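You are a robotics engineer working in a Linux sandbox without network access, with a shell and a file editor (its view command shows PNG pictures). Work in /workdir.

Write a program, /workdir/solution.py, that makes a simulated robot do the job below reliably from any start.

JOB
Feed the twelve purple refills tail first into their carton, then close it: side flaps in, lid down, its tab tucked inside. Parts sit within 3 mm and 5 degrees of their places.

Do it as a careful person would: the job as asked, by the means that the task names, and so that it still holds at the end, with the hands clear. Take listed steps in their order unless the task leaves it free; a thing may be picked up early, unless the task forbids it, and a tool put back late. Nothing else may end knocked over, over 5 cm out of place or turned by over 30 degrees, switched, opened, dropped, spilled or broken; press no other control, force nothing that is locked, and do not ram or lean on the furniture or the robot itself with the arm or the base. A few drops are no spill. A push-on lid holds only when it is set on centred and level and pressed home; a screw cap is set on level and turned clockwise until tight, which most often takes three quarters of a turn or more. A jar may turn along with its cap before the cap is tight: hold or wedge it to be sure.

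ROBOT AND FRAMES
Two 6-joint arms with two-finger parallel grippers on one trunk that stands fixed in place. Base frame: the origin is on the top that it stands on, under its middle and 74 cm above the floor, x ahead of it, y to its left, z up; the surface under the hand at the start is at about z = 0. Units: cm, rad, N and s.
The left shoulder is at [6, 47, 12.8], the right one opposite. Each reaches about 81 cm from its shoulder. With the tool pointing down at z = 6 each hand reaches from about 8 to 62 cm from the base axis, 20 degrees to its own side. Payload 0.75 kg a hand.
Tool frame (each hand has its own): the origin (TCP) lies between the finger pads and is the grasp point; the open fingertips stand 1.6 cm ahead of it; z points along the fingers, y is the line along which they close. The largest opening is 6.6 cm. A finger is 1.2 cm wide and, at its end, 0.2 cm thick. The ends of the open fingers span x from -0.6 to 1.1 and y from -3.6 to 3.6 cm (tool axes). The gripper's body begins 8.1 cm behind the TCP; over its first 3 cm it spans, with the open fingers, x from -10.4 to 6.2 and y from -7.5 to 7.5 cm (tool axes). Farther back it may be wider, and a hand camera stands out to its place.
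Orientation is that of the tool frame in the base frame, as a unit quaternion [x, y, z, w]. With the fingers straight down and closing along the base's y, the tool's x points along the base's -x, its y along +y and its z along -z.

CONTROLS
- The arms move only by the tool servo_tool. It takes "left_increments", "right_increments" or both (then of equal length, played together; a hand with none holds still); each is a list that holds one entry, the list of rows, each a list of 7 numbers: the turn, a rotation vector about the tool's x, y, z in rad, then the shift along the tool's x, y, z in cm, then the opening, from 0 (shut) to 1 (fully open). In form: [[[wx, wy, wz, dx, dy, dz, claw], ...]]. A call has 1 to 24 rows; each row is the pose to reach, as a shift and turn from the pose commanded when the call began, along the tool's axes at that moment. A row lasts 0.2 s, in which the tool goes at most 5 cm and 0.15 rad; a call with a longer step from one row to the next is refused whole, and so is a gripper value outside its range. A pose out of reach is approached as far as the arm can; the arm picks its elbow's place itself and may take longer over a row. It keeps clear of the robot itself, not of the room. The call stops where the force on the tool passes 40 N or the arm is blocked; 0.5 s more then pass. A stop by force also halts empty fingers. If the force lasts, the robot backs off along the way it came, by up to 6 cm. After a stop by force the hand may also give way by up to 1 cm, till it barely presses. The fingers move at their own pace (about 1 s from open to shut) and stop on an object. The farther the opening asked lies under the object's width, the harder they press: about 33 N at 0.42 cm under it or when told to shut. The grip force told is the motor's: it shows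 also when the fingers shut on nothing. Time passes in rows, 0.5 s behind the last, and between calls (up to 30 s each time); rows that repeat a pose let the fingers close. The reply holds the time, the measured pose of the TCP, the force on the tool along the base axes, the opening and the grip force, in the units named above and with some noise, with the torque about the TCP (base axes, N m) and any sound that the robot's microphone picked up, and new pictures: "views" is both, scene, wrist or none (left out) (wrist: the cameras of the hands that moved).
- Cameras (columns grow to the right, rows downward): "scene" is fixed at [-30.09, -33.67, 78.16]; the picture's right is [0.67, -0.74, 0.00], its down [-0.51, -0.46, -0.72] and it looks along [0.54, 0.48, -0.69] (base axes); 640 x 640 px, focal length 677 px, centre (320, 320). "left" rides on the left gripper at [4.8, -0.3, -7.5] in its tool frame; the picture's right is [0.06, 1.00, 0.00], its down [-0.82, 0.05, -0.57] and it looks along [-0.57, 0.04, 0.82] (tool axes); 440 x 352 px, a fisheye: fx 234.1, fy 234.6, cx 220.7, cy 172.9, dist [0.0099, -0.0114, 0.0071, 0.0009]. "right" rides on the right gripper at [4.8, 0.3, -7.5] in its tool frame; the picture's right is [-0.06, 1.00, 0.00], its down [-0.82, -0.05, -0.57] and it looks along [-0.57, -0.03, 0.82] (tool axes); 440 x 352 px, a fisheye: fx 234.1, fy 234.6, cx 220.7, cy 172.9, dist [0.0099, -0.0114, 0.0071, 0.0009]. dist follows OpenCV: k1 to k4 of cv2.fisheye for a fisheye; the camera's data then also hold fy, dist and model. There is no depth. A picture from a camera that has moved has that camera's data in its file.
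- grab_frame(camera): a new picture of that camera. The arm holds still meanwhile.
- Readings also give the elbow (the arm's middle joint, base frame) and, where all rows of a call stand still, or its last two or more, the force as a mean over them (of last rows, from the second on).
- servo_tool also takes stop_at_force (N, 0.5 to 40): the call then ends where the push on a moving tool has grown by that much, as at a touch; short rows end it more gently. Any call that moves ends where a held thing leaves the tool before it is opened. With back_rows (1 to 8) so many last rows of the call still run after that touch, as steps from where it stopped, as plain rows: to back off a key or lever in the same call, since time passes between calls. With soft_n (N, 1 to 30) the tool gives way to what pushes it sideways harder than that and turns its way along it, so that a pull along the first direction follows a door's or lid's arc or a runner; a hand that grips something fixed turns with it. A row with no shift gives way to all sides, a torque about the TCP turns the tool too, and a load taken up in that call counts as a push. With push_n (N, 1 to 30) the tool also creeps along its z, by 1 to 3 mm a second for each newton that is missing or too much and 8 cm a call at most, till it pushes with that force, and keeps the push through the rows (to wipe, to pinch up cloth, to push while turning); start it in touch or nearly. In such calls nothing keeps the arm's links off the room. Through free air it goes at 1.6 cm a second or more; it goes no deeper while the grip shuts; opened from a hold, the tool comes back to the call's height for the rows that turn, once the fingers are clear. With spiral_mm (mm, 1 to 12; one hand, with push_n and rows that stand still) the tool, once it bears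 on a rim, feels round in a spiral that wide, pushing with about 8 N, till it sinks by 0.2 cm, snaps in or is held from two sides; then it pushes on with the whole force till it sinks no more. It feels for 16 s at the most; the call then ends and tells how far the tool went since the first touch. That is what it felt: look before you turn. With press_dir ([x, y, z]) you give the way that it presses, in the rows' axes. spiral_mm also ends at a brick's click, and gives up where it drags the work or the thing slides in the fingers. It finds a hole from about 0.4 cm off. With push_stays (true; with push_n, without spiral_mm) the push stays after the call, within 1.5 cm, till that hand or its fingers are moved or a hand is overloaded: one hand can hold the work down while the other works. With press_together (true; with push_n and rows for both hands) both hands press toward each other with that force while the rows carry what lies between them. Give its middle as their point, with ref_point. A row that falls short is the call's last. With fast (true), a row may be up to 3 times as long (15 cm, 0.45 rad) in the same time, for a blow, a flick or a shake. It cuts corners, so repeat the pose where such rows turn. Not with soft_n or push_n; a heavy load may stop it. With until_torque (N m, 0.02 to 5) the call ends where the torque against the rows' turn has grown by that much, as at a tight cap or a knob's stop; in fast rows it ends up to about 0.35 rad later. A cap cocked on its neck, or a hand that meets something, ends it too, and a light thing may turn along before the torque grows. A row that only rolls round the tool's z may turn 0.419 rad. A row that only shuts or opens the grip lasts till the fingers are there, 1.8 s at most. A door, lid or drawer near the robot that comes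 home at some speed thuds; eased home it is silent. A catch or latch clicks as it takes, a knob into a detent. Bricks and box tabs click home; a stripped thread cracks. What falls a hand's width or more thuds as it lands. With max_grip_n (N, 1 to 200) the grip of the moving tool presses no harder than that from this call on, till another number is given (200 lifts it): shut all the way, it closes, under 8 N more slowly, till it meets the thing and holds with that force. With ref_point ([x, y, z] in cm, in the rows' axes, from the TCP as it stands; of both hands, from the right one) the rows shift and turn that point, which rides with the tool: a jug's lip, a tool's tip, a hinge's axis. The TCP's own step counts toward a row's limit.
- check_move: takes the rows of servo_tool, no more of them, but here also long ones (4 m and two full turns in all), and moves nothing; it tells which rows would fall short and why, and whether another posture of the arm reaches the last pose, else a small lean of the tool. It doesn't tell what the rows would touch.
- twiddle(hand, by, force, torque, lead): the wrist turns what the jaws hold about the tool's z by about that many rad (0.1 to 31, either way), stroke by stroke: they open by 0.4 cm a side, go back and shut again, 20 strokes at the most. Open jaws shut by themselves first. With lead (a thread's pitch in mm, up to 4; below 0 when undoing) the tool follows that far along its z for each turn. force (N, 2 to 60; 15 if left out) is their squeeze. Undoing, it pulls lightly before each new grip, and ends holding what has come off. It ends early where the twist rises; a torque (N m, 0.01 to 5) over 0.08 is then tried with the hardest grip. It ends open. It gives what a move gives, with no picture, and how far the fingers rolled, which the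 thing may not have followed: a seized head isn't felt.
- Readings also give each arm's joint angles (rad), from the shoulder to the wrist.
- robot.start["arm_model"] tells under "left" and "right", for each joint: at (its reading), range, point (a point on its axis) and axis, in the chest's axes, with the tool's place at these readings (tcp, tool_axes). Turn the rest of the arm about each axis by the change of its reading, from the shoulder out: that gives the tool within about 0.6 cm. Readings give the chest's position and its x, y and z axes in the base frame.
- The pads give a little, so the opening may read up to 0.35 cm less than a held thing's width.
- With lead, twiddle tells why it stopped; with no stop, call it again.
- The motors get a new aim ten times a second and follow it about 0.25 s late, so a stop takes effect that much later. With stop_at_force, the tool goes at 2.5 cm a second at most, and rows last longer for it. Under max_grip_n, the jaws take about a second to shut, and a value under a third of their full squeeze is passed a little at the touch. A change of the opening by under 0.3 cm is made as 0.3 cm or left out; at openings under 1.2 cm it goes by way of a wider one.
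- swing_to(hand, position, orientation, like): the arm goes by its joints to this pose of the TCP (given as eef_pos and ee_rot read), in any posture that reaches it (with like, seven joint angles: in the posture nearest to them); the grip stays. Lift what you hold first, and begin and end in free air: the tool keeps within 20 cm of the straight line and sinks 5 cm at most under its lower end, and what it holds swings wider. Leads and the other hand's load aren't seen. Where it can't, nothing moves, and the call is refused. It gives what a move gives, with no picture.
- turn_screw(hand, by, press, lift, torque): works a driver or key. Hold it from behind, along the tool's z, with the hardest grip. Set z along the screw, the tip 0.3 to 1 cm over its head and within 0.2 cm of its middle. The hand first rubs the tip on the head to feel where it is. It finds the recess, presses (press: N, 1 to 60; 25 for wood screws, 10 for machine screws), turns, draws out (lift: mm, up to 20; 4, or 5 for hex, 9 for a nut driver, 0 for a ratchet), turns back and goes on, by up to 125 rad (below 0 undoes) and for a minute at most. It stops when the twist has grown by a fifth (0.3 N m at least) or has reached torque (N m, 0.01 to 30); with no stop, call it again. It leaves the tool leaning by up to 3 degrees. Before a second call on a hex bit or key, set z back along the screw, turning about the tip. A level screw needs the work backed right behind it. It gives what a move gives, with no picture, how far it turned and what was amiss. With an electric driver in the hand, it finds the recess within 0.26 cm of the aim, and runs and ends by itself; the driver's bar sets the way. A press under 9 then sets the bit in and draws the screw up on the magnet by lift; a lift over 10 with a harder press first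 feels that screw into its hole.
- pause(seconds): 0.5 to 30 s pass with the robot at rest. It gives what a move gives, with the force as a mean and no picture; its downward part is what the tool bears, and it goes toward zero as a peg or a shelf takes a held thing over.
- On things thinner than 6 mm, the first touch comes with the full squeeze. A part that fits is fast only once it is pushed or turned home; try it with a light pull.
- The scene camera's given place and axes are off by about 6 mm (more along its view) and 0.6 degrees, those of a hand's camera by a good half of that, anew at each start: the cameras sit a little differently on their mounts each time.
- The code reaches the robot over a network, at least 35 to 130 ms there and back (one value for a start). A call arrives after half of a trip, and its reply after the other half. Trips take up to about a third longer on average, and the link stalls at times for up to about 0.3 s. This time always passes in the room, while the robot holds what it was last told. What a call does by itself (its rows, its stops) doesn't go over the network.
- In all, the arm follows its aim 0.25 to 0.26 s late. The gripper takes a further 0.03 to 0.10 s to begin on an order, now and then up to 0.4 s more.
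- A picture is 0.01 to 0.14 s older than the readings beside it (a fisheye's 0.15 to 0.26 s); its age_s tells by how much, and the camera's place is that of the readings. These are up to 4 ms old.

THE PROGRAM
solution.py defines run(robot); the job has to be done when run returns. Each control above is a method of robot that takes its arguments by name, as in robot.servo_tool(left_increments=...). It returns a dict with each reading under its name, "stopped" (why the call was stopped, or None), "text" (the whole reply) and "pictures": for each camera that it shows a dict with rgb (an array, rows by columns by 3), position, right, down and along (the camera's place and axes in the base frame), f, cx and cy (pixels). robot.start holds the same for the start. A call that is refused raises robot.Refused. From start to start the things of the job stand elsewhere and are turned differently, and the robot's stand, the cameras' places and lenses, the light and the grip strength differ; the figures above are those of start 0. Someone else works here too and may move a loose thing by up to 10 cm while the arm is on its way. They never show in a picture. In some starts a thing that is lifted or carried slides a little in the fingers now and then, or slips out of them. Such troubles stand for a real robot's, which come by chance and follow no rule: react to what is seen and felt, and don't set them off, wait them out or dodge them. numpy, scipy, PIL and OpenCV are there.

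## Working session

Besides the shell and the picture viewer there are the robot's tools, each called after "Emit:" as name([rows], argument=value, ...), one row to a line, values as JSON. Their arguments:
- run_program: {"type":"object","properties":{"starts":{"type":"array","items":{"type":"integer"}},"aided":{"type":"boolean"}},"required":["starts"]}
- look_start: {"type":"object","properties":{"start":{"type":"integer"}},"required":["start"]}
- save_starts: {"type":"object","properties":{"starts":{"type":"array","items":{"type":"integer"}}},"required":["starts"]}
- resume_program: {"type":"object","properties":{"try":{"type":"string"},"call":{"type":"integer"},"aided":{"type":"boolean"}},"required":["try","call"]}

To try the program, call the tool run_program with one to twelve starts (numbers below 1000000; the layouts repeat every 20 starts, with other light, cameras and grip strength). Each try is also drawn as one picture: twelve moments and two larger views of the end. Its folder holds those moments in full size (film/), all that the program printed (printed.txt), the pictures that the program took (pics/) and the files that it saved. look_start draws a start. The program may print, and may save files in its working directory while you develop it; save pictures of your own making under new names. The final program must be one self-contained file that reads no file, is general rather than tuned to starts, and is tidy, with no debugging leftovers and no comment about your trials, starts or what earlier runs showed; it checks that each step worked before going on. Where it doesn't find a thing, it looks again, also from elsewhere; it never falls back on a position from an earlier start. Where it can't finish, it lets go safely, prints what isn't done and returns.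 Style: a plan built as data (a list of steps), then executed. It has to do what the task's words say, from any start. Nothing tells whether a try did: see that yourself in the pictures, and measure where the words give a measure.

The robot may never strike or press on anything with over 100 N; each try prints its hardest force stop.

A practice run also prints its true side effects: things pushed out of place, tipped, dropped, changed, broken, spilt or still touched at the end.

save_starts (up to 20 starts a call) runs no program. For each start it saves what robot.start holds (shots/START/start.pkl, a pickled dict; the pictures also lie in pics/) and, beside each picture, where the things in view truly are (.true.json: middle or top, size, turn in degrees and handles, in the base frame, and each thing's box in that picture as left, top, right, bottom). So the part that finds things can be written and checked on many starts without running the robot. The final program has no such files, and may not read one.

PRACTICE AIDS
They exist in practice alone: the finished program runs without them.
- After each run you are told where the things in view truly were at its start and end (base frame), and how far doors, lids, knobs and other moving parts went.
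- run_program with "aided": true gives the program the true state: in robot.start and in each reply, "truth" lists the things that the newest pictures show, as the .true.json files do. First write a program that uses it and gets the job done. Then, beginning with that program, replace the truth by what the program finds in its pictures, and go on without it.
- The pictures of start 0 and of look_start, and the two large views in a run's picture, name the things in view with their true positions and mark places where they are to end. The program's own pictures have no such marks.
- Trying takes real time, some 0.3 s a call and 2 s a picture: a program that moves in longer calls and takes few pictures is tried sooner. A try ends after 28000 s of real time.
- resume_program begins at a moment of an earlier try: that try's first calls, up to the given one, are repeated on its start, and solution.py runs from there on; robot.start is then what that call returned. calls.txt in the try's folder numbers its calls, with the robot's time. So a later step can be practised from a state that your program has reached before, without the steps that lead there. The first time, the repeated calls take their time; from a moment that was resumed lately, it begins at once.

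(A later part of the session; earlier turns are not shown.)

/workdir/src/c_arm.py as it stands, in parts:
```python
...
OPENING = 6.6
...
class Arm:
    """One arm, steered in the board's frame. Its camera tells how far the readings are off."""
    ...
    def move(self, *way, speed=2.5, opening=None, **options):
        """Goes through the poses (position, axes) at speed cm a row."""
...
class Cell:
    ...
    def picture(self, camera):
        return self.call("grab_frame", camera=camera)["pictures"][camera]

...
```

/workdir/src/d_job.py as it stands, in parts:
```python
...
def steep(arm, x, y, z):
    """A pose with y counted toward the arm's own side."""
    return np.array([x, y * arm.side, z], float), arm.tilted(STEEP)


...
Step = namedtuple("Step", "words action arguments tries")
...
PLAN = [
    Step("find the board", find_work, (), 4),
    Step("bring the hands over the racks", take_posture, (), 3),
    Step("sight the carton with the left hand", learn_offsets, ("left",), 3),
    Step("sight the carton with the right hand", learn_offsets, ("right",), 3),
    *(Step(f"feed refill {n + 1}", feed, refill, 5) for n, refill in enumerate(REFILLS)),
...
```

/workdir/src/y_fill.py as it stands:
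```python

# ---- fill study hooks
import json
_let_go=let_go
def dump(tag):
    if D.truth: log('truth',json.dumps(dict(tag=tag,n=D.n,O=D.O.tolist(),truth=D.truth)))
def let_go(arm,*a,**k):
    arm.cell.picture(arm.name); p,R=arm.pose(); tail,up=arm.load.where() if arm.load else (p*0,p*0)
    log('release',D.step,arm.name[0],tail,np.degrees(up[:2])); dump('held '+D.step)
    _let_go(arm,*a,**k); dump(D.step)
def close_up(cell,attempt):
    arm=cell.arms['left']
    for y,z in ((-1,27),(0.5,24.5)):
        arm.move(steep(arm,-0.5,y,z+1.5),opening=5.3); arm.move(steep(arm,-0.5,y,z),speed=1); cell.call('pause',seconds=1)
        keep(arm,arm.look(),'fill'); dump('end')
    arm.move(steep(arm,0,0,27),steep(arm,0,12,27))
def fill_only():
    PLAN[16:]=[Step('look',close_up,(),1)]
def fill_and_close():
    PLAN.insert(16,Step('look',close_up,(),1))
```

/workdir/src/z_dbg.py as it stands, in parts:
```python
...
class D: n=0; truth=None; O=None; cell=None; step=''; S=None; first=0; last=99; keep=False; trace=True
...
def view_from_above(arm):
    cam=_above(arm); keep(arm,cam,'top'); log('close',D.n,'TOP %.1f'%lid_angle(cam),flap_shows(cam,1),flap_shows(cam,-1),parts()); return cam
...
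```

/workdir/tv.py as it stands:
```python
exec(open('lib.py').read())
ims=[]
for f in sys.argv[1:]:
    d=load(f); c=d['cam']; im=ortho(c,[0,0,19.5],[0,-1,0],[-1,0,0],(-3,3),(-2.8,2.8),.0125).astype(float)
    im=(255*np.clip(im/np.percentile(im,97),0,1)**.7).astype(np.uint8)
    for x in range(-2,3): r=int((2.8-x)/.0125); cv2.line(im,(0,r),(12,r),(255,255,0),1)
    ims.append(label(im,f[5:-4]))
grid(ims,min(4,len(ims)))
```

Emit:
run_program(starts=[1021,3013], aided=true)

```text
start 1021: the program ran to its end; ended at 547 s after 456 calls; force stops 0; side effects: none; picture: runs/054_start1021/film.png
truly, at the start (base frame, cm): purple ink refill middle [14.8, 14.0, 10.3], turned 180.0 degrees; purple ink refill middle [22.8, 14.0, 10.3], turned 180.0 degrees; purple ink refill middle [14.8, 18.5, 10.3], turned 180.0 degrees; purple ink refill middle [22.8, 18.5, 10.3], turned 180.0 degrees; purple ink refill middle [14.8, 23.0, 10.3], turned 180.0 degrees; purple ink refill middle [22.8, 23.0, 10.3], turned 180.0 degrees; purple ink refill middle [14.8, -13.0, 10.3], turned 180.0 degrees; purple ink refill middle [22.8, -13.0, 10.3], turned 180.0 degrees; purple ink refill middle [14.8, -17.5, 10.3], turned 180.0 degrees; purple ink refill middle [22.8, -17.5, 10.3], turned 180.0 degrees; purple ink refill middle [14.8, -22.0, 10.3], turned 180.0 degrees; purple ink refill middle [22.8, -22.0, 10.3], turned 180.0 degrees; purple ink carton tuck tab middle [23.4, 0.5, 24.1], turned to 12.0 degrees (shut 100.0, open 0.0); purple ink carton lid middle [22.0, 0.5, 21.7], turned to 122.0 degrees (shut 0.0, open 150.0); purple ink carton left flap middle [19.0, 3.6, 21.1], turned to 112.0 degrees (shut 0.0, open 140.0); purple ink carton right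 flap middle [19.0, -2.7, 21.0], turned to 118.0 degrees (shut 0.0, open 140.0)
truly, at the end (base frame, cm): purple ink refill middle [17.6, -0.6, 10.5], turned -2.0 degrees; purple ink refill middle [17.1, -0.7, 10.5], turned 0.0 degrees; purple ink refill middle [18.9, -0.2, 10.5], turned -1.0 degrees; purple ink refill middle [18.2, -0.7, 10.5], turned 0.0 degrees; purple ink refill middle [20.7, -0.5, 10.5], turned -13.0 degrees; purple ink refill middle [19.4, -0.7, 10.5], turned -3.0 degrees; purple ink refill middle [17.4, 1.8, 10.5], turned -1.0 degrees; purple ink refill middle [16.8, 1.8, 10.5], turned -8.0 degrees; purple ink refill middle [18.5, 1.8, 10.5], turned 0.0 degrees; purple ink refill middle [18.0, 1.8, 10.5], turned -1.0 degrees; purple ink refill middle [20.4, 1.8, 10.5], turned -12.0 degrees; purple ink refill middle [19.3, 1.8, 10.5], turned -1.0 degrees; purple ink carton left flap middle [18.9, 3.6, 21.1], turned to 112.5 degrees (shut 0.0, open 140.0); purple ink carton right flap middle [18.9, -2.6, 21.0], turned to 118.1 degrees (shut 0.0, open 140.0); purple ink carton tuck tab middle [23.8, 0.6, 23.8], turned to 11.9 degrees (shut 100.0, open 0.0); purple ink carton lid middle [22.2, 0.6, 21.5], turned to 128.2 degrees (shut 0.0, open 150.0)
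truly, parts that move: purple ink carton tuck tab turns from 100 (shut) to 0 (open) degrees: 12 at the start, 11.9 to 12 on the way, 11.9 at the end; purple ink carton lid turns from 0 (shut) to 150 (open) degrees: 122 at the start, 121.5 to 128.5 on the way, 128.2 at the end; purple ink carton left flap turns from 0 (shut) to 140 (open) degrees: 112 at the start, 112 to 112.5 on the way, 112.5 at the end; purple ink carton right flap turns from 0 (shut) to 140 (open) degrees: 118 at the start, 118 to 118.1 on the way, 118.1 at the end
Done: twelve refills are in the carton, and it is closed.
lef 112.5 lid 128.2 rig 118.1 tuc 11.9 [2.  0.1]

start 3013: the program ran to its end; ended at 596 s after 508 calls; force stops 0; side effects: none; picture: runs/054_start3013/film.png
truly, at the start (base frame, cm): purple ink refill middle [14.8, 9.0, 10.3], turned 180.0 degrees; purple ink refill middle [22.8, 9.0, 10.3], turned 180.0 degrees; purple ink refill middle [14.8, 13.5, 10.3], turned 180.0 degrees; purple ink refill middle [22.8, 13.5, 10.3], turned 180.0 degrees; purple ink refill middle [14.8, 18.0, 10.3], turned 180.0 degrees; purple ink refill middle [22.8, 18.0, 10.3], turned 180.0 degrees; purple ink refill middle [14.8, -18.0, 10.3], turned 180.0 degrees; purple ink refill middle [22.8, -18.0, 10.3], turned 180.0 degrees; purple ink refill middle [14.8, -22.5, 10.3], turned 180.0 degrees; purple ink refill middle [22.8, -22.5, 10.3], turned 180.0 degrees; purple ink refill middle [14.8, -27.0, 10.3], turned 180.0 degrees; purple ink refill middle [22.8, -27.0, 10.3], turned 180.0 degrees; purple ink carton tuck tab middle [23.4, -4.5, 24.1], turned to 12.0 degrees (shut 100.0, open 0.0); purple ink carton right flap middle [19.0, -7.7, 21.0], turned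 to 118.0 degrees (shut 0.0, open 140.0); purple ink carton lid middle [22.0, -4.5, 21.7], turned to 122.0 degrees (shut 0.0, open 150.0); purple ink carton left flap middle [19.0, -1.4, 21.1], turned to 112.0 degrees (shut 0.0, open 140.0)
truly, at the end (base frame, cm): purple ink refill middle [18.2, -5.7, 10.5], turned 5.0 degrees; purple ink refill middle [17.0, -5.7, 10.5], turned 2.0 degrees; purple ink refill middle [19.5, -5.6, 10.5], turned -177.0 degrees; purple ink refill middle [18.7, -5.7, 10.5], turned 1.0 degrees; purple ink refill middle [20.6, -5.7, 10.5], turned 174.0 degrees; purple ink refill middle [17.6, -5.7, 10.5], turned -7.0 degrees; purple ink refill middle [17.5, -3.2, 10.5], turned 10.0 degrees; purple ink refill middle [16.8, -3.2, 10.5], turned 5.0 degrees; purple ink refill middle [18.8, -3.2, 10.5], turned 3.0 degrees; purple ink refill middle [18.3, -3.2, 10.5], turned 2.0 degrees; purple ink refill middle [20.5, -3.2, 10.5], turned 178.0 degrees; purple ink refill middle [20.0, -3.2, 10.5], turned -177.0 degrees; purple ink carton right flap middle [18.9, -7.6, 21.0], turned to 118.1 degrees (shut 0.0, open 140.0); purple ink carton left flap middle [18.9, -1.4, 21.1], turned to 112.1 degrees (shut 0.0, open 140.0); purple ink carton tuck tab middle [23.8, -4.4, 23.9], turned to 11.9 degrees (shut 100.0, open 0.0); purple ink carton lid middle [22.2, -4.4, 21.6], turned to 127.9 degrees (shut 0.0, open 150.0)
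truly, parts that move: purple ink carton tuck tab turns from 100 (shut) to 0 (open) degrees: 12 at the start, 11.9 to 12 on the way, 11.9 at the end; purple ink carton right flap turns from 0 (shut) to 140 (open) degrees: 118 at the start, 118 to 118.1 on the way, 118.1 at the end; purple ink carton lid turns from 0 (shut) to 150 (open) degrees: 122 at the start, 121.8 to 128.2 on the way, 127.9 at the end; purple ink carton left flap turns from 0 (shut) to 140 (open) degrees: 112 at the start, 112 to 112.1 on the way, 112.1 at the end
feed refill 10: the refill's tail has caught at the mouth
Done: twelve refills are in the carton, and it is closed.
lef 112.1 lid 127.9 rig 118.1 tuc 11.9 [2.  0.1]
```

```bash
cd /workdir; python3 fs.py steps runs/054_* | grep -v -E '^  (x|above|down)' ; cat runs/054_start1021/comb.txt runs/054_start3013/comb.txt; cut -c22- runs/054_start1021/release.txt | paste - <(cut -c22- runs/054_start3013/release.txt); python3 tv.py runs/054*/*{before,after}.pkl
```

```text
054_start1021
  1  t-0.1,-0.1 L 1.8,1.2|88+0 R 
  2  t-0.1,0.0 L 1.9,1.0|88-2 R 1.6,1.3|88-2
  3  t-0.0,-0.1 L 1.7,1.2|-2 1.1,1.3|+1 R 1.4,1.2|-1
  4  t-0.0,0.1 L 2.0,1.0|89-2 1.4,1.1|88+1 R 1.7,1.3|88-1 1.1,1.3|87-6
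  5  t-0.0,-0.1 L 2.0,1.2|89-2 1.4,1.3|88+1 0.6,0.7|87+18 R 1.7,1.2|88-1 1.2,1.1|87-5
  6  t-0.0,0.1 L 2.0,1.0|89-5 1.5,1.2|88-1 0.9,0.6|88+1 R 1.8,1.3|89-2 1.3,1.3|88-1 0.6,1.3|87-3
  7  t-0.1,0.0 L 2.0,1.1|89-3 1.4,1.3|88+0 0.9,0.7|88+1 0.2,1.2|87+5 R 1.7,1.3|89+0 1.2,1.3|88+1 0.4,1.3|88+1
  8  t-0.1,0.1 L 2.0,1.0|-6 1.4,1.2|89-1 0.9,0.6|88-1 0.3,1.2|88+0 R 1.8,1.3|89+0 1.3,1.3|88+0 0.5,1.3|88+0 -0.2,1.3|87-10
  9  t-0.1,0.0 L 2.0,1.1|-5 1.4,1.2|89-1 0.9,0.7|88-1 0.3,1.2|88+1 -0.6,1.1|87+2 R 1.8,1.3|89+0 1.2,1.3|88+0 0.5,1.3|88+1 -0.2,1.2|87-8
  10  t-0.1,0.0 L 2.0,1.1|-5 1.4,1.2|89-1 0.9,0.7|88-1 0.3,1.2|88+1 -0.5,1.1|87+0 R 1.8,1.3|89+0 1.2,1.3|88+0 0.5,1.3|88+1 -0.1,1.2|87-3 -0.7,1.2|87-8
  11  t-0.1,0.0 L 2.0,1.1|-5 1.4,1.2|89-1 0.9,0.7|88-1 0.3,1.2|88+1 -0.5,1.1|87+0 -1.1,1.1|85+9 R 1.8,1.3|89+0 1.2,1.3|88+0 0.5,1.3|88+1 -0.1,1.2|87-3 -0.7,1.2|87-8
  12  t-0.1,0.1 L 1.9,1.0|-5 1.4,1.2|89-2 0.8,0.7|88-1 0.2,1.2|88+1 -0.4,1.1|86-2 -1.0,1.2|86+1 R 1.7,1.3|89+0 1.2,1.3|88-1 0.5,1.3|88+0 -0.1,1.3|87-1 -0.6,1.3|86-5 -1.2,1.2|85-9
  before  t-0.1,0.1 L 1.9,1.0|-5 1.4,1.2|89-2 0.8,0.7|88-1 0.2,1.2|88+1 -0.4,1.1|86-2 -1.0,1.2|86+1 R 1.7,1.3|89+0 1.2,1.3|88-1 0.5,1.3|88+0 -0.1,1.3|87-1 -0.6,1.3|86-5 -1.2,1.2|85-9
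  up  t-0.1,0.1 L 1.9,1.0|+167 0.6,1.2|93+177 0.1,0.7|93+179 -0.6,1.2|92-180 -1.2,1.1|91+178 -1.7,1.2|91-180 R 1.6,1.3|+168 0.5,1.3|93+179 -0.3,1.3|93-180 -0.8,1.3|92+179 -1.4,1.3|91+179 -2.0,1.3|+172
  after  t-0.1,0.1 L 1.9,1.0|+167 0.6,1.2|93+177 0.1,0.7|93+179 -0.6,1.2|92-180 -1.2,1.1|91+178 -1.7,1.2|91-180 R 1.6,1.3|+168 0.5,1.3|93+179 -0.3,1.3|93-180 -0.8,1.3|92+179 -1.4,1.3|91+179 -2.0,1.3|+172
054_start3013
  1  t-0.0,-0.1 L 1.7,1.3|87-1 R 
  2  t-0.0,0.1 L 1.8,1.2|88-4 R 1.7,1.3|87-3
  3  t-0.0,-0.1 L 1.3,1.3|91+175 -0.6,1.3|100-179 R 1.2,1.2|91+179
  4  t-0.0,-0.1 L 1.8,1.3|88-6 -0.8,1.3|99-180 R 1.7,1.2|88-2 1.2,1.2|88+3
  5  t-0.0,-0.1 L 1.8,1.3|88-5 1.0,1.2|87+1 -1.1,1.3|97-180 R 1.7,1.2|88-1 1.2,1.1|88+3
  6  t-0.0,0.0 L 1.8,1.3|88-6 1.0,1.2|87+1 -1.3,1.3|96-180 R 1.7,1.2|88-2 1.2,1.2|88+3 0.6,1.1|87-7
  7  t-0.0,-0.1 L 1.8,1.3|88-6 1.0,1.2|87+2 0.3,1.3|87+6 -1.5,1.3|95-180 R 1.7,1.2|88-1 1.2,1.1|88+3 0.6,1.1|87-6
  8  t-0.0,0.1 L 1.9,1.2|88-6 1.0,1.1|87+1 0.4,1.1|87+4 -1.5,1.2|94-179 R 1.8,1.3|88-1 1.3,1.3|88+3 0.7,1.3|87-5 0.1,1.3|87-2
  9  t-0.0,-0.1 L 1.8,1.3|88-6 1.0,1.2|87+1 0.4,1.3|87+4 -0.2,1.2|86+6 -1.8,1.3|-2 R 1.7,1.2|88-2 1.3,1.1|88+2 0.7,1.1|87-5 0.0,1.2|87-2
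  10  t-0.0,-0.1 L 1.8,1.3|88-6 1.0,1.2|87+0 0.5,1.3|86+3 0.0,1.2|86+7 -0.5,1.3|86+0 R 1.7,1.2|88-1 1.3,1.1|88+2 0.7,1.1|87+0 0.2,1.2|86-1 -0.7,1.0|85-7
  11  t-0.0,-0.1 L 1.9,1.3|88-6 1.1,1.3|87+1 0.6,1.3|86+3 0.1,1.3|86+5 -0.5,1.3|86+0 -1.1,1.3|86+5 R 1.8,1.2|88+0 1.3,1.1|88+4 0.8,1.2|87+3 0.2,1.2|86+0 -0.6,1.1|86-3
  12  t-0.1,0.1 L 1.8,1.2|88-6 1.0,1.1|87+2 0.5,1.2|86+2 0.0,1.1|86+5 -0.6,1.2|86+0 -1.1,1.2|85-1 R 1.7,1.3|88+0 1.2,1.3|88+4 0.7,1.3|87+3 0.2,1.3|86+0 -0.6,1.3|86-4 -1.2,1.1|85-8
  before  t-0.1,0.1 L 1.8,1.2|88-6 1.0,1.1|87+2 0.5,1.2|86+2 0.0,1.1|86+5 -0.6,1.2|86+0 -1.1,1.2|85-1 R 1.7,1.3|88+0 1.2,1.3|88+4 0.7,1.3|87+3 0.2,1.3|86+0 -0.6,1.3|86-4 -1.2,1.1|85-8
  up  t-0.1,0.1 L 1.8,1.2|89-6 0.7,1.1|+3 -0.1,1.2|91-179 -0.6,1.2|-175 -1.2,1.2|+173 -1.8,1.2|-178 R 1.7,1.3|88-2 1.2,1.3|88+3 0.0,1.3|91-177 -0.5,1.3|-178 -1.3,1.3|-170 -2.0,1.3|-175
  after  t-0.1,0.1 L 1.8,1.2|89-6 0.7,1.1|+3 -0.1,1.2|91-179 -0.6,1.2|-175 -1.2,1.2|+173 -1.8,1.2|-178 R 1.7,1.3|88-2 1.2,1.3|88+3 0.0,1.3|91-177 -0.5,1.3|-178 -1.3,1.3|-170 -2.0,1.3|-175
435 above [ 1.52 -1.21 20.08] [0.1, -1.5, 2.8]
438 down [ 1.63 -1.3  19.48] [1.6, -3.5, 6.8]
441 x0.8 [ 0.99 -1.23 19.49] [5.3, -6.8, 3.1]
444 x0.1 [ 0.26 -1.28 19.48] [3.6, -6.1, 3.5]
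447 x0.6 [ 0.38 -1.25 19.47] [-3.6, 6.1, 1.9]
451 up [ 0.47 -1.08 19.93] [-0.6, -1.4, -4.6]
487 above [ 1.37 -1.28 20.02] [0.2, -5.1, -1.6]
490 down [ 1.45 -1.42 19.53] [-0.5, -1.1, 5.0]
493 x0.8 [ 0.85 -1.42 19.53] [3.9, -8.5, 2.1]
496 x0.1 [ 0.25 -1.47 19.51] [4.3, -7.0, 2.6]
499 x0.6 [ 0.57 -1.3  19.53] [-4.1, 7.6, 0.2]
503 up [ 0.7  -1.25 20.34] [-2.5, 1.7, -5.0]
9 -1.22  6.15] [2.02 0.09]	3 -1.22  6.38] [2.22 0.22]
 1.25 6.14] [ 2.   -0.23]	 1.26 6.16] [ 2.06 -0.27]
9 -1.24  5.42] [2.49 0.16]	6 -1.24  5.44] [1.94 0.16]
 1.32 5.47] [ 2.36 -0.25]	 1.19 5.3 ] [2.38 0.02]
5 -1.3   5.24] [1.8  0.23]	1 -1.24  5.1 ] [2.31 0.29]
 1.27 5.1 ] [ 2.59 -0.4 ]	 1.22 5.21] [ 2.18 -0.15]
  -1.27  5.16] [2.47 0.1 ]	5 -1.3   5.15] [1.89 0.22]
7  1.23  5.12] [ 2.22 -0.3 ]	3  1.24  5.11] [ 2.26 -0.09]
6 -1.26  5.12] [2.48 0.39]	4 -1.32  5.02] [2.17 0.17]
06  1.22  5.26] [ 2.49 -0.16]	1   1.2   5.22] [ 2.2  -0.28]
48 -1.19  4.92] [2.17 0.1 ]	51 -1.24  5.16] [2.59 0.05]
73  1.21  5.02] [ 2.69 -0.19]	73  1.19  5.01] [ 2.62 -0.16]
```

View /workdir/v/a.png

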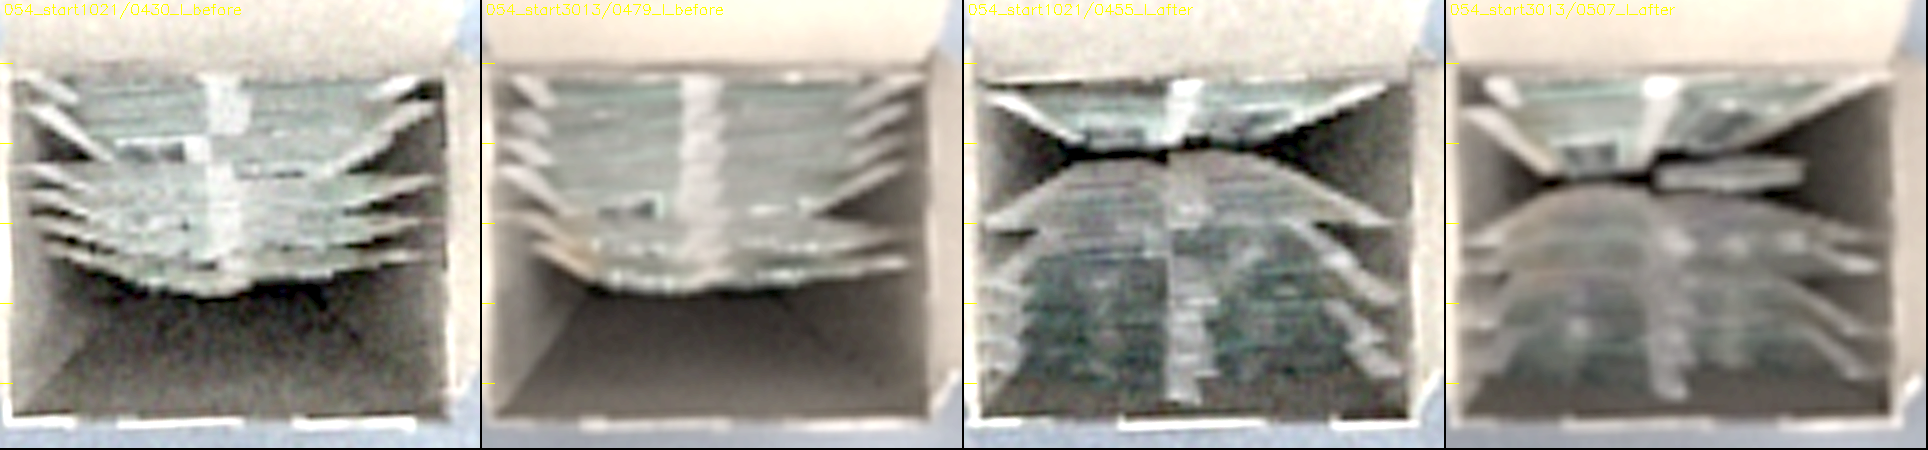

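```bash
cd /workdir; ./st.sh 054_start1021 16; cat > src/e38.py <<'E'
def peek(cell,attempt):
    arm=cell.arms['left']; view_from_above(arm); dump('peek'); 
    arm.move(steep(arm,-3,0,26.5)); arm.cell.picture('left'); dump('peek'); arm.move(steep(arm,0,12,28))
_glide2=Arm.glide
def glide(self,*a,**k):
    _glide2(self,*a,**k)
    if 'comb' not in D.step:
        self.cell.picture(self.name); dump(self.name[0]+' '+sys._getframe(1).f_code.co_name)
Arm.glide=glide; D.trace=False
_ff=fold_flap
def fold_flap(cell,attempt,hand,*a):
    _ff(cell,attempt,hand,*a); cell.picture(hand); dump('flap '+hand)
PLAN[16:]=[Step("comb",comb,("left",1.35,0.5,0.7,0.4),1),
    Step("fold in the right flap", fold_flap, ("right", -0.9, 0.0, 10), 3),
    Step("fold in the left flap", fold_flap, ("left", -0.6, OPENING, 16), 3),
    Step("bring the lid down", lower_lid, (), 1),Step('peek',peek,(),1),
    Step("tuck in the tab", tuck_tab, (), 3)]
E
./mk.sh a_geo.py b_board.py c_arm.py d_job.py z_dbg.py y_fill.py s_state.py e37.py e38.py
```

```text
/workdir/runs/054_start1021/state_16_427.txt
```

```bash
cd /workdir; ls; ls src; ls runs | tail -5; cat mk.sh; cat src/e38.py; cat src/e37.py
```

```text
__pycache__
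ba.pkl
ba.py
cl.sh
dev
dump.py
fs.py
hs.py
ik.py
lib.py
mk.sh
mont.py
ob2.py
obs.py
ov.py
pics
runs
shots
show.py
solution.py
src
src_old1
src_old2
src_old3
st.sh
start0
t1.py
t10.py
t11.py
t12.py
t13.py
t14.py
t15.py
t16.py
t17.py
t18.py
t19.py
t2.py
t20.py
t21.py
t22.py
t23.py
t24.py
t25.py
t26.py
t27.py
t28.py
t29.py
t3.py
t30.py
t31.py
t32.py
t33.py
t34.py
t35.py
t36.py
t37.py
t38.py
t39.py
t4.py
t40.py
t41.py
t42.py
t43.py
t5.py
t6.py
t7.py
t8.py
t9.py
tv.py
v
a_geo.py
b_board.py
c_arm.py
closure_ok.txt
d_job.py
e10.py
e11.py
e12.py
e13.py
e14.py
e15.py
e16.py
e17.py
e18.py
e19.py
e20.py
e21.py
e22.py
e23.py
e24.py
e25.py
e26.py
e27.py
e28.py
e29.py
e30.py
e31.py
e32.py
e33.py
e34.py
e35.py
e36.py
e37.py
e38.py
e5.py
e7.py
e8.py
e9.py
s_state.py
y_close.py
y_fill.py
z_dbg.py
052_start3013
053_start1021
053_start3013
054_start1021
054_start3013
#!/bin/sh
cd /workdir/src; cat "$@" > ../solution.py
def peek(cell,attempt):
    arm=cell.arms['left']; view_from_above(arm); dump('peek'); 
    arm.move(steep(arm,-3,0,26.5)); arm.cell.picture('left'); dump('peek'); arm.move(steep(arm,0,12,28))
_glide2=Arm.glide
def glide(self,*a,**k):
    _glide2(self,*a,**k)
    if 'comb' not in D.step:
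        self.cell.picture(self.name); dump(self.name[0]+' '+sys._getframe(1).f_code.co_name)
Arm.glide=glide; D.trace=False
_ff=fold_flap
def fold_flap(cell,attempt,hand,*a):
    _ff(cell,attempt,hand,*a); cell.picture(hand); dump('flap '+hand)
PLAN[16:]=[Step("comb",comb,("left",1.35,0.5,0.7,0.4),1),
    Step("fold in the right flap", fold_flap, ("right", -0.9, 0.0, 10), 3),
    Step("fold in the left flap", fold_flap, ("left", -0.6, OPENING, 16), 3),
    Step("bring the lid down", lower_lid, (), 1),Step('peek',peek,(),1),
    Step("tuck in the tab", tuck_tab, (), 3)]
TWIST=1.0; SIDE=1.25
def _pose(self, tail, lean=0.0):
    R = turn([0,0,-np.radians(TWIST)]) @ turn([0, np.radians(lean), 0]) @ axes([0, 0, 1], [0, 1, 0]) @ axes(self.up, self.arm.tilted(STEEP)[1]).T
    return np.asarray(tail, float) - R @ self.tail, R
Load.pose=_pose
def lower(load, x, y, height):
    arm = load.arm; lean=1.9 if x>1.2 else 2.3
    mouth, low, out = load.where()[0][0], max(x - 0.45, -2.0), np.sign(y)
    middle = mouth + (low - mouth) * (0.5 if low < mouth else 0.3)
    arm.move(load.pose([mouth, 0.9 * out, 17]), load.pose([middle, 1.05 * out, 14], 0.5),
             load.pose([low, 1.1 * out, 9], 1.3), load.pose([low, 1.1 * out, height + 0.9], lean), speed=0.8)
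    arm.locate()
    load.bring([max(x - 0.3, -2.0), 1.1 * out, height], [0.25, 0.2, 0.3], 3, 0.4, lean)
    arm.locate()
    arm.creep(load.tail, [x, SIDE*out])
def tipat(arm): p,R=arm.pose(); return p+R@TIP
def note(arm,tag):
    cam=arm.camera(); dump(tag); log('comb',D.n,tag,tipat(arm),arm.cell.state[arm.name+'_wrist_force'])
def top(arm,tag):
    arm.move(steep(arm,0,0,26.5),opening=5.3); arm.cell.call('pause',seconds=1); keep(arm,arm.look(),tag); dump(tag)
def comb(cell,attempt,hand,x0,x1,x2,depth):
    arm=cell.arms[hand]; at=lambda x,h: fingertip(arm,arm.tilted(STEEP),x,-1.25,h,0)
    top(arm,'before')
    arm.move(at(x0-.4,2.5),opening=0); arm.move(at(x0-.2,0.6),speed=.6); arm.locate()
    arm.settle(at(x0,0.0),0.1,4); note(arm,'above')
    arm.glide(at(x0,-0.6-depth),pressing=True); note(arm,'down')
    for x in ((x0+x1)/2,x1,x2): arm.glide(at(x,-0.6-depth),pressing=True); note(arm,'x%.1f'%x)
    cell.call('pause',seconds=1)
    arm.glide(at(x2,0.3),pressing=True); note(arm,'up')
    arm.move(at(x2,2.5),speed=1); top(arm,'after'); arm.move(steep(arm,0,12,27))
TAILS=[1.52,1.38,1.04,.89,.40,.25,-.25,-.40,-.90,-1.05,-1.52,-1.67]
PLAN[4:16]=[Step(f"feed refill {n + 1}", feed, (("left","right")[n%2], float(np.clip(x-.5,-1.3,-.2)), x, (6.2,6.2,5.4,5.4)[n] if n<4 else 5.1), 3) for n,x in enumerate(TAILS)]
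def put_back(arm): pass
PLAN[16:]=[Step("comb",comb,("left",1.45,0.15,0.55,0.4),1)]
```

```bash
cd /workdir; cat src/a_geo.py src/b_board.py
```

```text
"""Feeds twelve refills into their carton and closes it.

All poses are given in the frame of the work board: its origin is on the table under the carton,
x points to the lid's hinge, y along the racks, z up. Lengths are in cm.
"""
import copy
from collections import namedtuple
from contextlib import suppress

import cv2
import numpy as np
from scipy.linalg import block_diag
from scipy.ndimage import map_coordinates
from scipy.spatial.distance import cdist
from scipy.spatial.transform import Rotation

# ---------------------------------------------------------------- geometry


def unit(v):
    return np.asarray(v, float) / np.linalg.norm(v)


def turn(rotvec):
    return cv2.Rodrigues(np.asarray(rotvec, float))[0]


def turn_of(R):
    return Rotation.from_matrix(R).as_rotvec()


def axes(z, x):
    z = unit(z)
    x = unit(np.asarray(x, float) - z * np.dot(x, z))
    return np.stack([x, np.cross(z, x), z], 1)


class Camera:
    """A pinhole or fisheye camera at position p with axes R (right, down, along)."""

    def __init__(self, picture):
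        self.rgb = picture["rgb"]
        self.p = np.array(picture["position"], float)
        self.R = axes(picture["along"], picture["right"])
        self.f = np.array([picture["f"], picture.get("fy", picture["f"])], float)
        self.c = np.array([picture["cx"], picture["cy"]], float)
        self.k = np.array(picture["dist"], float) if picture.get("model") == "fisheye" else None

    def at(self, p, R):
        other = copy.copy(self)
        other.p, other.R = p, R
        return other

    def nudged(self, step):
        return self.at(self.p + step[:3], turn(step[3:]) @ self.R)

    def _bulge(self, angle):
        return np.polyval([*self.k[::-1], 1], angle * angle)

    def project(self, points):
        q = (np.asarray(points, float) - self.p) @ self.R
        if self.k is None:
            return q[..., :2] / q[..., 2:] * self.f + self.c
        r = np.linalg.norm(q[..., :2], axis=-1, keepdims=True) + 1e-12
        angle = np.arctan2(r, q[..., 2:])
        return q[..., :2] / r * angle * self._bulge(angle) * self.f + self.c

    def rays(self, pixels):
        m = (np.asarray(pixels, float) - self.c) / self.f
        if self.k is None:
            d = np.concatenate([m, np.ones_like(m[..., :1])], -1)
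        else:
            r = np.linalg.norm(m, axis=-1, keepdims=True) + 1e-12
            angle = r
            for _ in range(5):
                angle = r / self._bulge(angle)
            d = np.concatenate([m / r * np.sin(angle), np.cos(angle)], -1)
        return d @ self.R.T / np.linalg.norm(d, axis=-1, keepdims=True)

    def normals(self, points, tangents):
        """Pixels of points on edges, the edges' normals there, and their pixels per cm."""
        uv = self.project(points)
        t = (self.project(points + 0.02 * tangents) - uv) / 0.02
        scale = np.linalg.norm(t, axis=1) + 1e-9
        return uv, np.stack([-t[:, 1], t[:, 0]], 1) / scale[:, None], scale

    def slopes(self, points, normals):
        """How far points move along their normals in the picture as the camera is nudged."""
        uv = self.project(points)
        return np.stack([((self.nudged(e * 1e-4).project(points) - uv) * normals).sum(1) / 1e-4
                         for e in np.eye(6)], 1)


def sample(image, uv):
    return map_coordinates(image, [uv[..., 1], uv[..., 0]], order=1, mode="nearest")


def blurred(image, sigma=0.7):
    return cv2.GaussianBlur(image.astype(np.float32), (0, 0), sigma)


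def warmth(rgb):
    """Red less blue: high on wood, low on the mat."""
    image = blurred(rgb)
    return image[..., 0] - image[..., 2]


def steepest_rise(image, uv, normals, reach):
    """Offset along each normal of the steepest rise of the image, and its height."""
    s = np.arange(-reach - 1, reach + 1.01, 0.5)
    profile = sample(image, uv[:, None] + s[None, :, None] * normals[:, None])
    rise, s = profile[:, 4:] - profile[:, :-4], s[2:-2]
    j = np.clip((rise * (1 - 0.3 * (s / reach) ** 2)).argmax(1), 1, len(s) - 2)
    a, b, c = (rise[np.arange(len(j)), j + i] for i in (-1, 0, 1))
    return s[j] + 0.5 * np.clip(0.5 * (a - c) / np.minimum(a - 2 * b + c, -1e-6), -1, 1), b


def robust_step(slopes, offsets, scale, stiffness, strain):
    """The step that explains the offsets, outliers aside, against a prior already off by strain."""
    step = np.zeros(slopes.shape[1])
    for _ in range(8):
        w = 1 / (1 + ((offsets - slopes @ step) / scale) ** 2)
        step = np.linalg.solve(slopes.T @ (slopes * w[:, None]) + stiffness,
                               slopes.T @ (w * offsets) - stiffness @ strain)
    return step, offsets - slopes @ step


# ---------------------------------------------------------------- the work board

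RIM, HALF_X, HALF_Y = 20.1, 2.27, 2.63     # the carton's mouth
FLOOR = 1.5                                # the carton's floor
FLAP, LID, TAB = 1.85, 4.1, 1.3            # lengths from the creases
LENGTH, WIDTH, SLOT_FOOT = 18.0, 2.7, 1.3  # a refill, and where its tail stands in a rack
SLOTS = [(x, side * y) for y in (22.5, 18.0, 13.5) for x in (-4.0, 4.0) for side in (1, -1)]

# The mat, the carton's holder and the four racks, as pairs of opposite corners.
BLOCKS = np.array([((-8.37, -26.86, 0.829), (8.37, 26.86, 0.83)),
                   ((-3.83, -4.22, 0.83), (3.83, 4.22, 6.97))]
                  + [((x - 1.62, y - 7.21, 0.83), (x + 1.62, y + 7.21, 6.02))
                     for x in (-4, 4) for y in (-18, 18)])
CARTON = [((-2.5, -2.85, 6), (2.5, 2.85, 20.2)), ((-2.1, -3.7, 20), (2.3, 3.7, 22)),
          ((2, -2.8, 20), (3.4, 2.8, 22.5)), ((3, -2.8, 21.5), (5.3, 2.8, 25))]
EDGE_NOISE = 1.5                           # px, allowing for errors that neighbours share
EDGE_BIAS = 0.48                           # px by which wood bleeds into the mat


def block_edges(step):
    """Points along all edges of the blocks, their directions and their blocks' numbers."""
    rows = []
    for i, (low, high) in enumerate(BLOCKS):
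        for a in range(3):
            u, v = (a + 1) % 3, (a + 2) % 3
            n = max(1, int((high[a] - low[a]) / step))
            for pu in (low[u], high[u]):
                for pv in (low[v], high[v]):
                    part = np.zeros((n, 7))
                    part[:, a] = low[a] + (high[a] - low[a]) * (np.arange(n) + 0.5) / n
                    part[:, u], part[:, v], part[:, 3 + a], part[:, 6] = pu, pv, 1, i
                    rows.append(part)
    rows = np.concatenate(rows)
    return rows[:, :3], rows[:, 3:6], rows[:, 6].astype(int)


EDGES = block_edges(0.6)


def first_hit(origin, rays, boxes):
    """The number of the box that each ray meets first (-1: none), and the distance."""
    d = np.where(abs(rays) < 1e-9, 1e-9, rays)[:, None, :]
    a, b = (boxes[None, :, 0] - origin) / d, (boxes[None, :, 1] - origin) / d
    near, far = np.minimum(a, b).max(-1), np.maximum(a, b).min(-1)
    t = np.where((near < far) & (near > 0), near, 1e3)
    return np.where(t.min(1) < 1e3, t.argmin(1), -1), t.min(1)


def solids(slots):
    """The blocks and all that stands on them and may hide them."""
    refills = [((x - 0.3, y - 1.45, 6), (x + 0.3, y + 1.45, 19.4)) for x, y in slots]
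    return np.concatenate([BLOCKS, np.array(CARTON + refills, float)])


def outline(camera, slots, free):
    """Edge points at which wood borders on the mat in this view, with normals toward the wood."""
    points, tangents, block = EDGES
    low, high = BLOCKS[block, 0], BLOCKS[block, 1]
    facing = ((points <= low + 1e-6) & (camera.p < low)) | ((points >= high - 1e-6) & (camera.p > high))
    uv, n, scale = camera.normals(points, tangents)
    keep = np.where(block == 0, points[:, 2] >= high[:, 2] - 1e-6, facing.sum(1) == 1)
    keep &= ((points - camera.p) @ camera.R[:, 2] > 1) & (scale > 0.6)
    keep &= ((uv > 4) & (uv < np.array(free.shape[::-1]) - 5)).all(1) & (sample(free, uv) > 0.5)
    points, uv, n, block, facing = points[keep], uv[keep], n[keep], block[keep], facing[keep]
    ahead, behind = (first_hit(camera.p, camera.rays(uv + s * n), solids(slots))[0] for s in (2.5, -2.5))
    keep = (ahead == 0) != (behind == 0)
    keep &= np.where(ahead == 0, behind, ahead) == np.where(block == 0, -1, block)
    n = n * np.where(ahead == 0, -1, 1)[:, None]
    inward = camera.rays(uv + 2 * n)
    beside = camera.p + inward * first_hit(camera.p, inward, BLOCKS)[1][:, None]
    keep &= (block == 0) | ((abs(beside - points) * facing).sum(1) < 0.01)
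    return points[keep], uv[keep], n[keep]


def contrast(image, free, uv, normals, gap):
    """Mean rise of the image across many candidate outlines at once."""
    def pick(source, q):
        return source[np.clip(q[..., 1] + 0.5, 0, source.shape[0] - 1).astype(int),
                      np.clip(q[..., 0] + 0.5, 0, source.shape[1] - 1).astype(int)]
    rise = pick(image, uv + gap * normals) - pick(image, uv - gap * normals)
    limit = 0.5 * np.ptp(np.percentile(image, [10, 90]))
    return (np.clip(rise, -limit, limit) * pick(free, uv)).mean(-1)


def aim(camera, slots, free, span):
    """Turns the camera, by up to span degrees about each axis, onto the board's outline."""
    points, uv, n = (a[::2] for a in outline(camera, slots, np.ones_like(free)))
    if len(points) < 20:
        return camera
    steps = np.radians(np.arange(-span, span + 0.01, 1.0))
    grid = np.array([(a, b, c) for a in steps for b in steps for c in steps[::2]])
    flow = np.stack([(camera.nudged(np.r_[0, 0, 0, camera.R @ e * 0.02]).project(points) - uv) / 0.02
                     for e in np.eye(3)], -1)
    score = contrast(blurred(warmth(camera.rgb), 1.5), free, uv + np.einsum("nij,gj->gni", flow, grid), n, 3)
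    return camera.nudged(np.r_[0, 0, 0, camera.R @ grid[score.argmax()]])


def fit_board(camera, slots, free, prior, stiffness):
    """The camera laid onto the outline, the share of it that matches, and how firmly it holds."""
    image = warmth(camera.rgb)
    for reach in (8, 5, 3, 2, 2, 2):
        points, uv, n = outline(camera, slots, free)
        if len(points) < 40:
            return camera, 0.0, None
        offset, rise = steepest_rise(image, uv, n, reach)
        good = rise > max(2.0, 0.25 * np.percentile(rise, 75))
        strain = np.r_[camera.p - prior.p, turn_of(camera.R @ prior.R.T)]
        slopes = camera.slopes(points[good], n[good])
        step, rest = robust_step(slopes, offset[good] - EDGE_BIAS, max(0.5, reach / 4), stiffness, strain)
        camera = camera.nudged(step)
    slopes = slopes[abs(rest) < 0.7]
    return camera, len(slopes) / len(points), slopes.T @ slopes


def find_board(camera, slots, known=None):
    """The scene camera placed in the board's frame, or None. Known is where it was placed last."""
    free = np.ones(camera.rgb.shape[:2], np.float32)
    image = blurred(warmth(camera.rgb), 2.5)
    middle = np.array([24.0, 0, 0])
    shifts = np.array([(x, y, 0) for x in np.arange(-16, 16.1) for y in np.arange(-20, 20.1)])
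    guesses = []
    for yaw in np.radians(np.arange(-30, 31, 3)):
        R = turn([0, 0, yaw])
        view = camera.at(R.T @ (camera.p - middle), R.T @ camera.R)
        points, _, n = (a[::2] for a in outline(view, slots, free))
        if len(points) > 20:
            score = contrast(image, free, view.project(points + (shifts @ R)[:, None]), n, 4)
            guesses.append((score.max(), view.at(view.p - shifts[score.argmax()] @ R, view.R)))
    views = [view for _, view in sorted(guesses, key=lambda guess: -guess[0])[:3]]
    if known is not None:
        views.append(camera.at(known.p, known.R))
    fits = [fit_board(view, slots, free, view, np.diag([0.1] * 3 + [30.0] * 3)) for view in views]
    view, match, _ = max(fits, key=lambda fit: fit[1], default=(None, 0, None))
    return view if match > 0.45 else None


def board_frame(camera, view):
    """The board's origin and axes in the base frame, from one camera placed in both frames."""
    R = camera.R @ view.R.T
    origin = camera.p - R @ view.p
    ray = unit(origin - camera.p)
    return origin - ray * origin[2] / ray[2], turn([0, 0, turn_of(R)[2]])


def colours(camera, points):
    """The picture's colours at a grid of points."""
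    uv = camera.project(points).astype(np.float32)
    return cv2.remap(blurred(camera.rgb, 0.6), uv[..., 0], uv[..., 1], cv2.INTER_LINEAR)


def swing_of(view, head, up):
    """The turn about x by which a refill hangs out of line, from its stripes; None where none shows."""
    angles = np.radians(np.arange(-15, 15.01, 0.25))
    down, across = np.meshgrid(np.arange(5, 17, 0.15), np.arange(-2.2, 2.21, 0.1), indexing="ij")
    stripes = []
    for angle in angles:
        u = turn([angle, 0, 0]) @ up
        face = np.log(colours(view, head - down[..., None] * u + across[..., None] * np.cross(u, [1, 0, 0])) + 8)
        stripes.append(abs(np.median(np.diff(face, axis=1), axis=0)).sum() / 3)
    return angles[np.argmax(stripes)] if max(stripes) > 1.4 else None


def at_rim(x, y):
    return np.stack(np.broadcast_arrays(x, y, RIM), -1)


def patch(camera, xs, ys):
    """The colour of a rectangle at the height of the rim, relative to that of the mat."""
    here, mat = (np.median(colours(camera, at_rim(np.linspace(*x, 8)[:, None], np.linspace(*y, 8))), axis=(0, 1))
                 for x, y in ((xs, ys), ((-0.5, 0.5), (4.8, 5.5))))
    return (here + 1) / (mat + 1)


def lid_angle(camera):
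    """How far the lid stands open, in degrees. Seen from above, a raised lid widens from its hinge."""
    if patch(camera, (-1, 1.5), (-2, 1)).mean() < 1.7:
        return 90.0
    x = np.arange(-1.5, 2.1, 0.06)
    start, slope = (a.reshape(-1, 1) for a in np.meshgrid(np.arange(1.3, 3.2, 0.02), np.arange(-0.1, 0.6, 0.005)))
    y = start + slope * (HALF_X - x)
    width = widening = 0
    for side in (1, -1):
        inner, outer = (np.sqrt(colours(camera, at_rim(x, side * (y + gap)))) for gap in (-0.06, 0.06))
        best = np.linalg.norm((outer - inner).mean(1), axis=-1).argmax()
        width, widening = width + start[best, 0], widening + slope[best, 0]
    return np.degrees(np.arctan2(widening * (camera.p[2] - RIM), width + widening * (HALF_X - camera.p[0])))


def flap_shows(camera, side):
    """Whether, seen from above, plain card lies beside the mouth where the bluish mat should show."""
    red, _, blue = patch(camera, (0.6, 1.4), (3.25 * side, 3.5 * side))
    return red > 1.14 * blue
```

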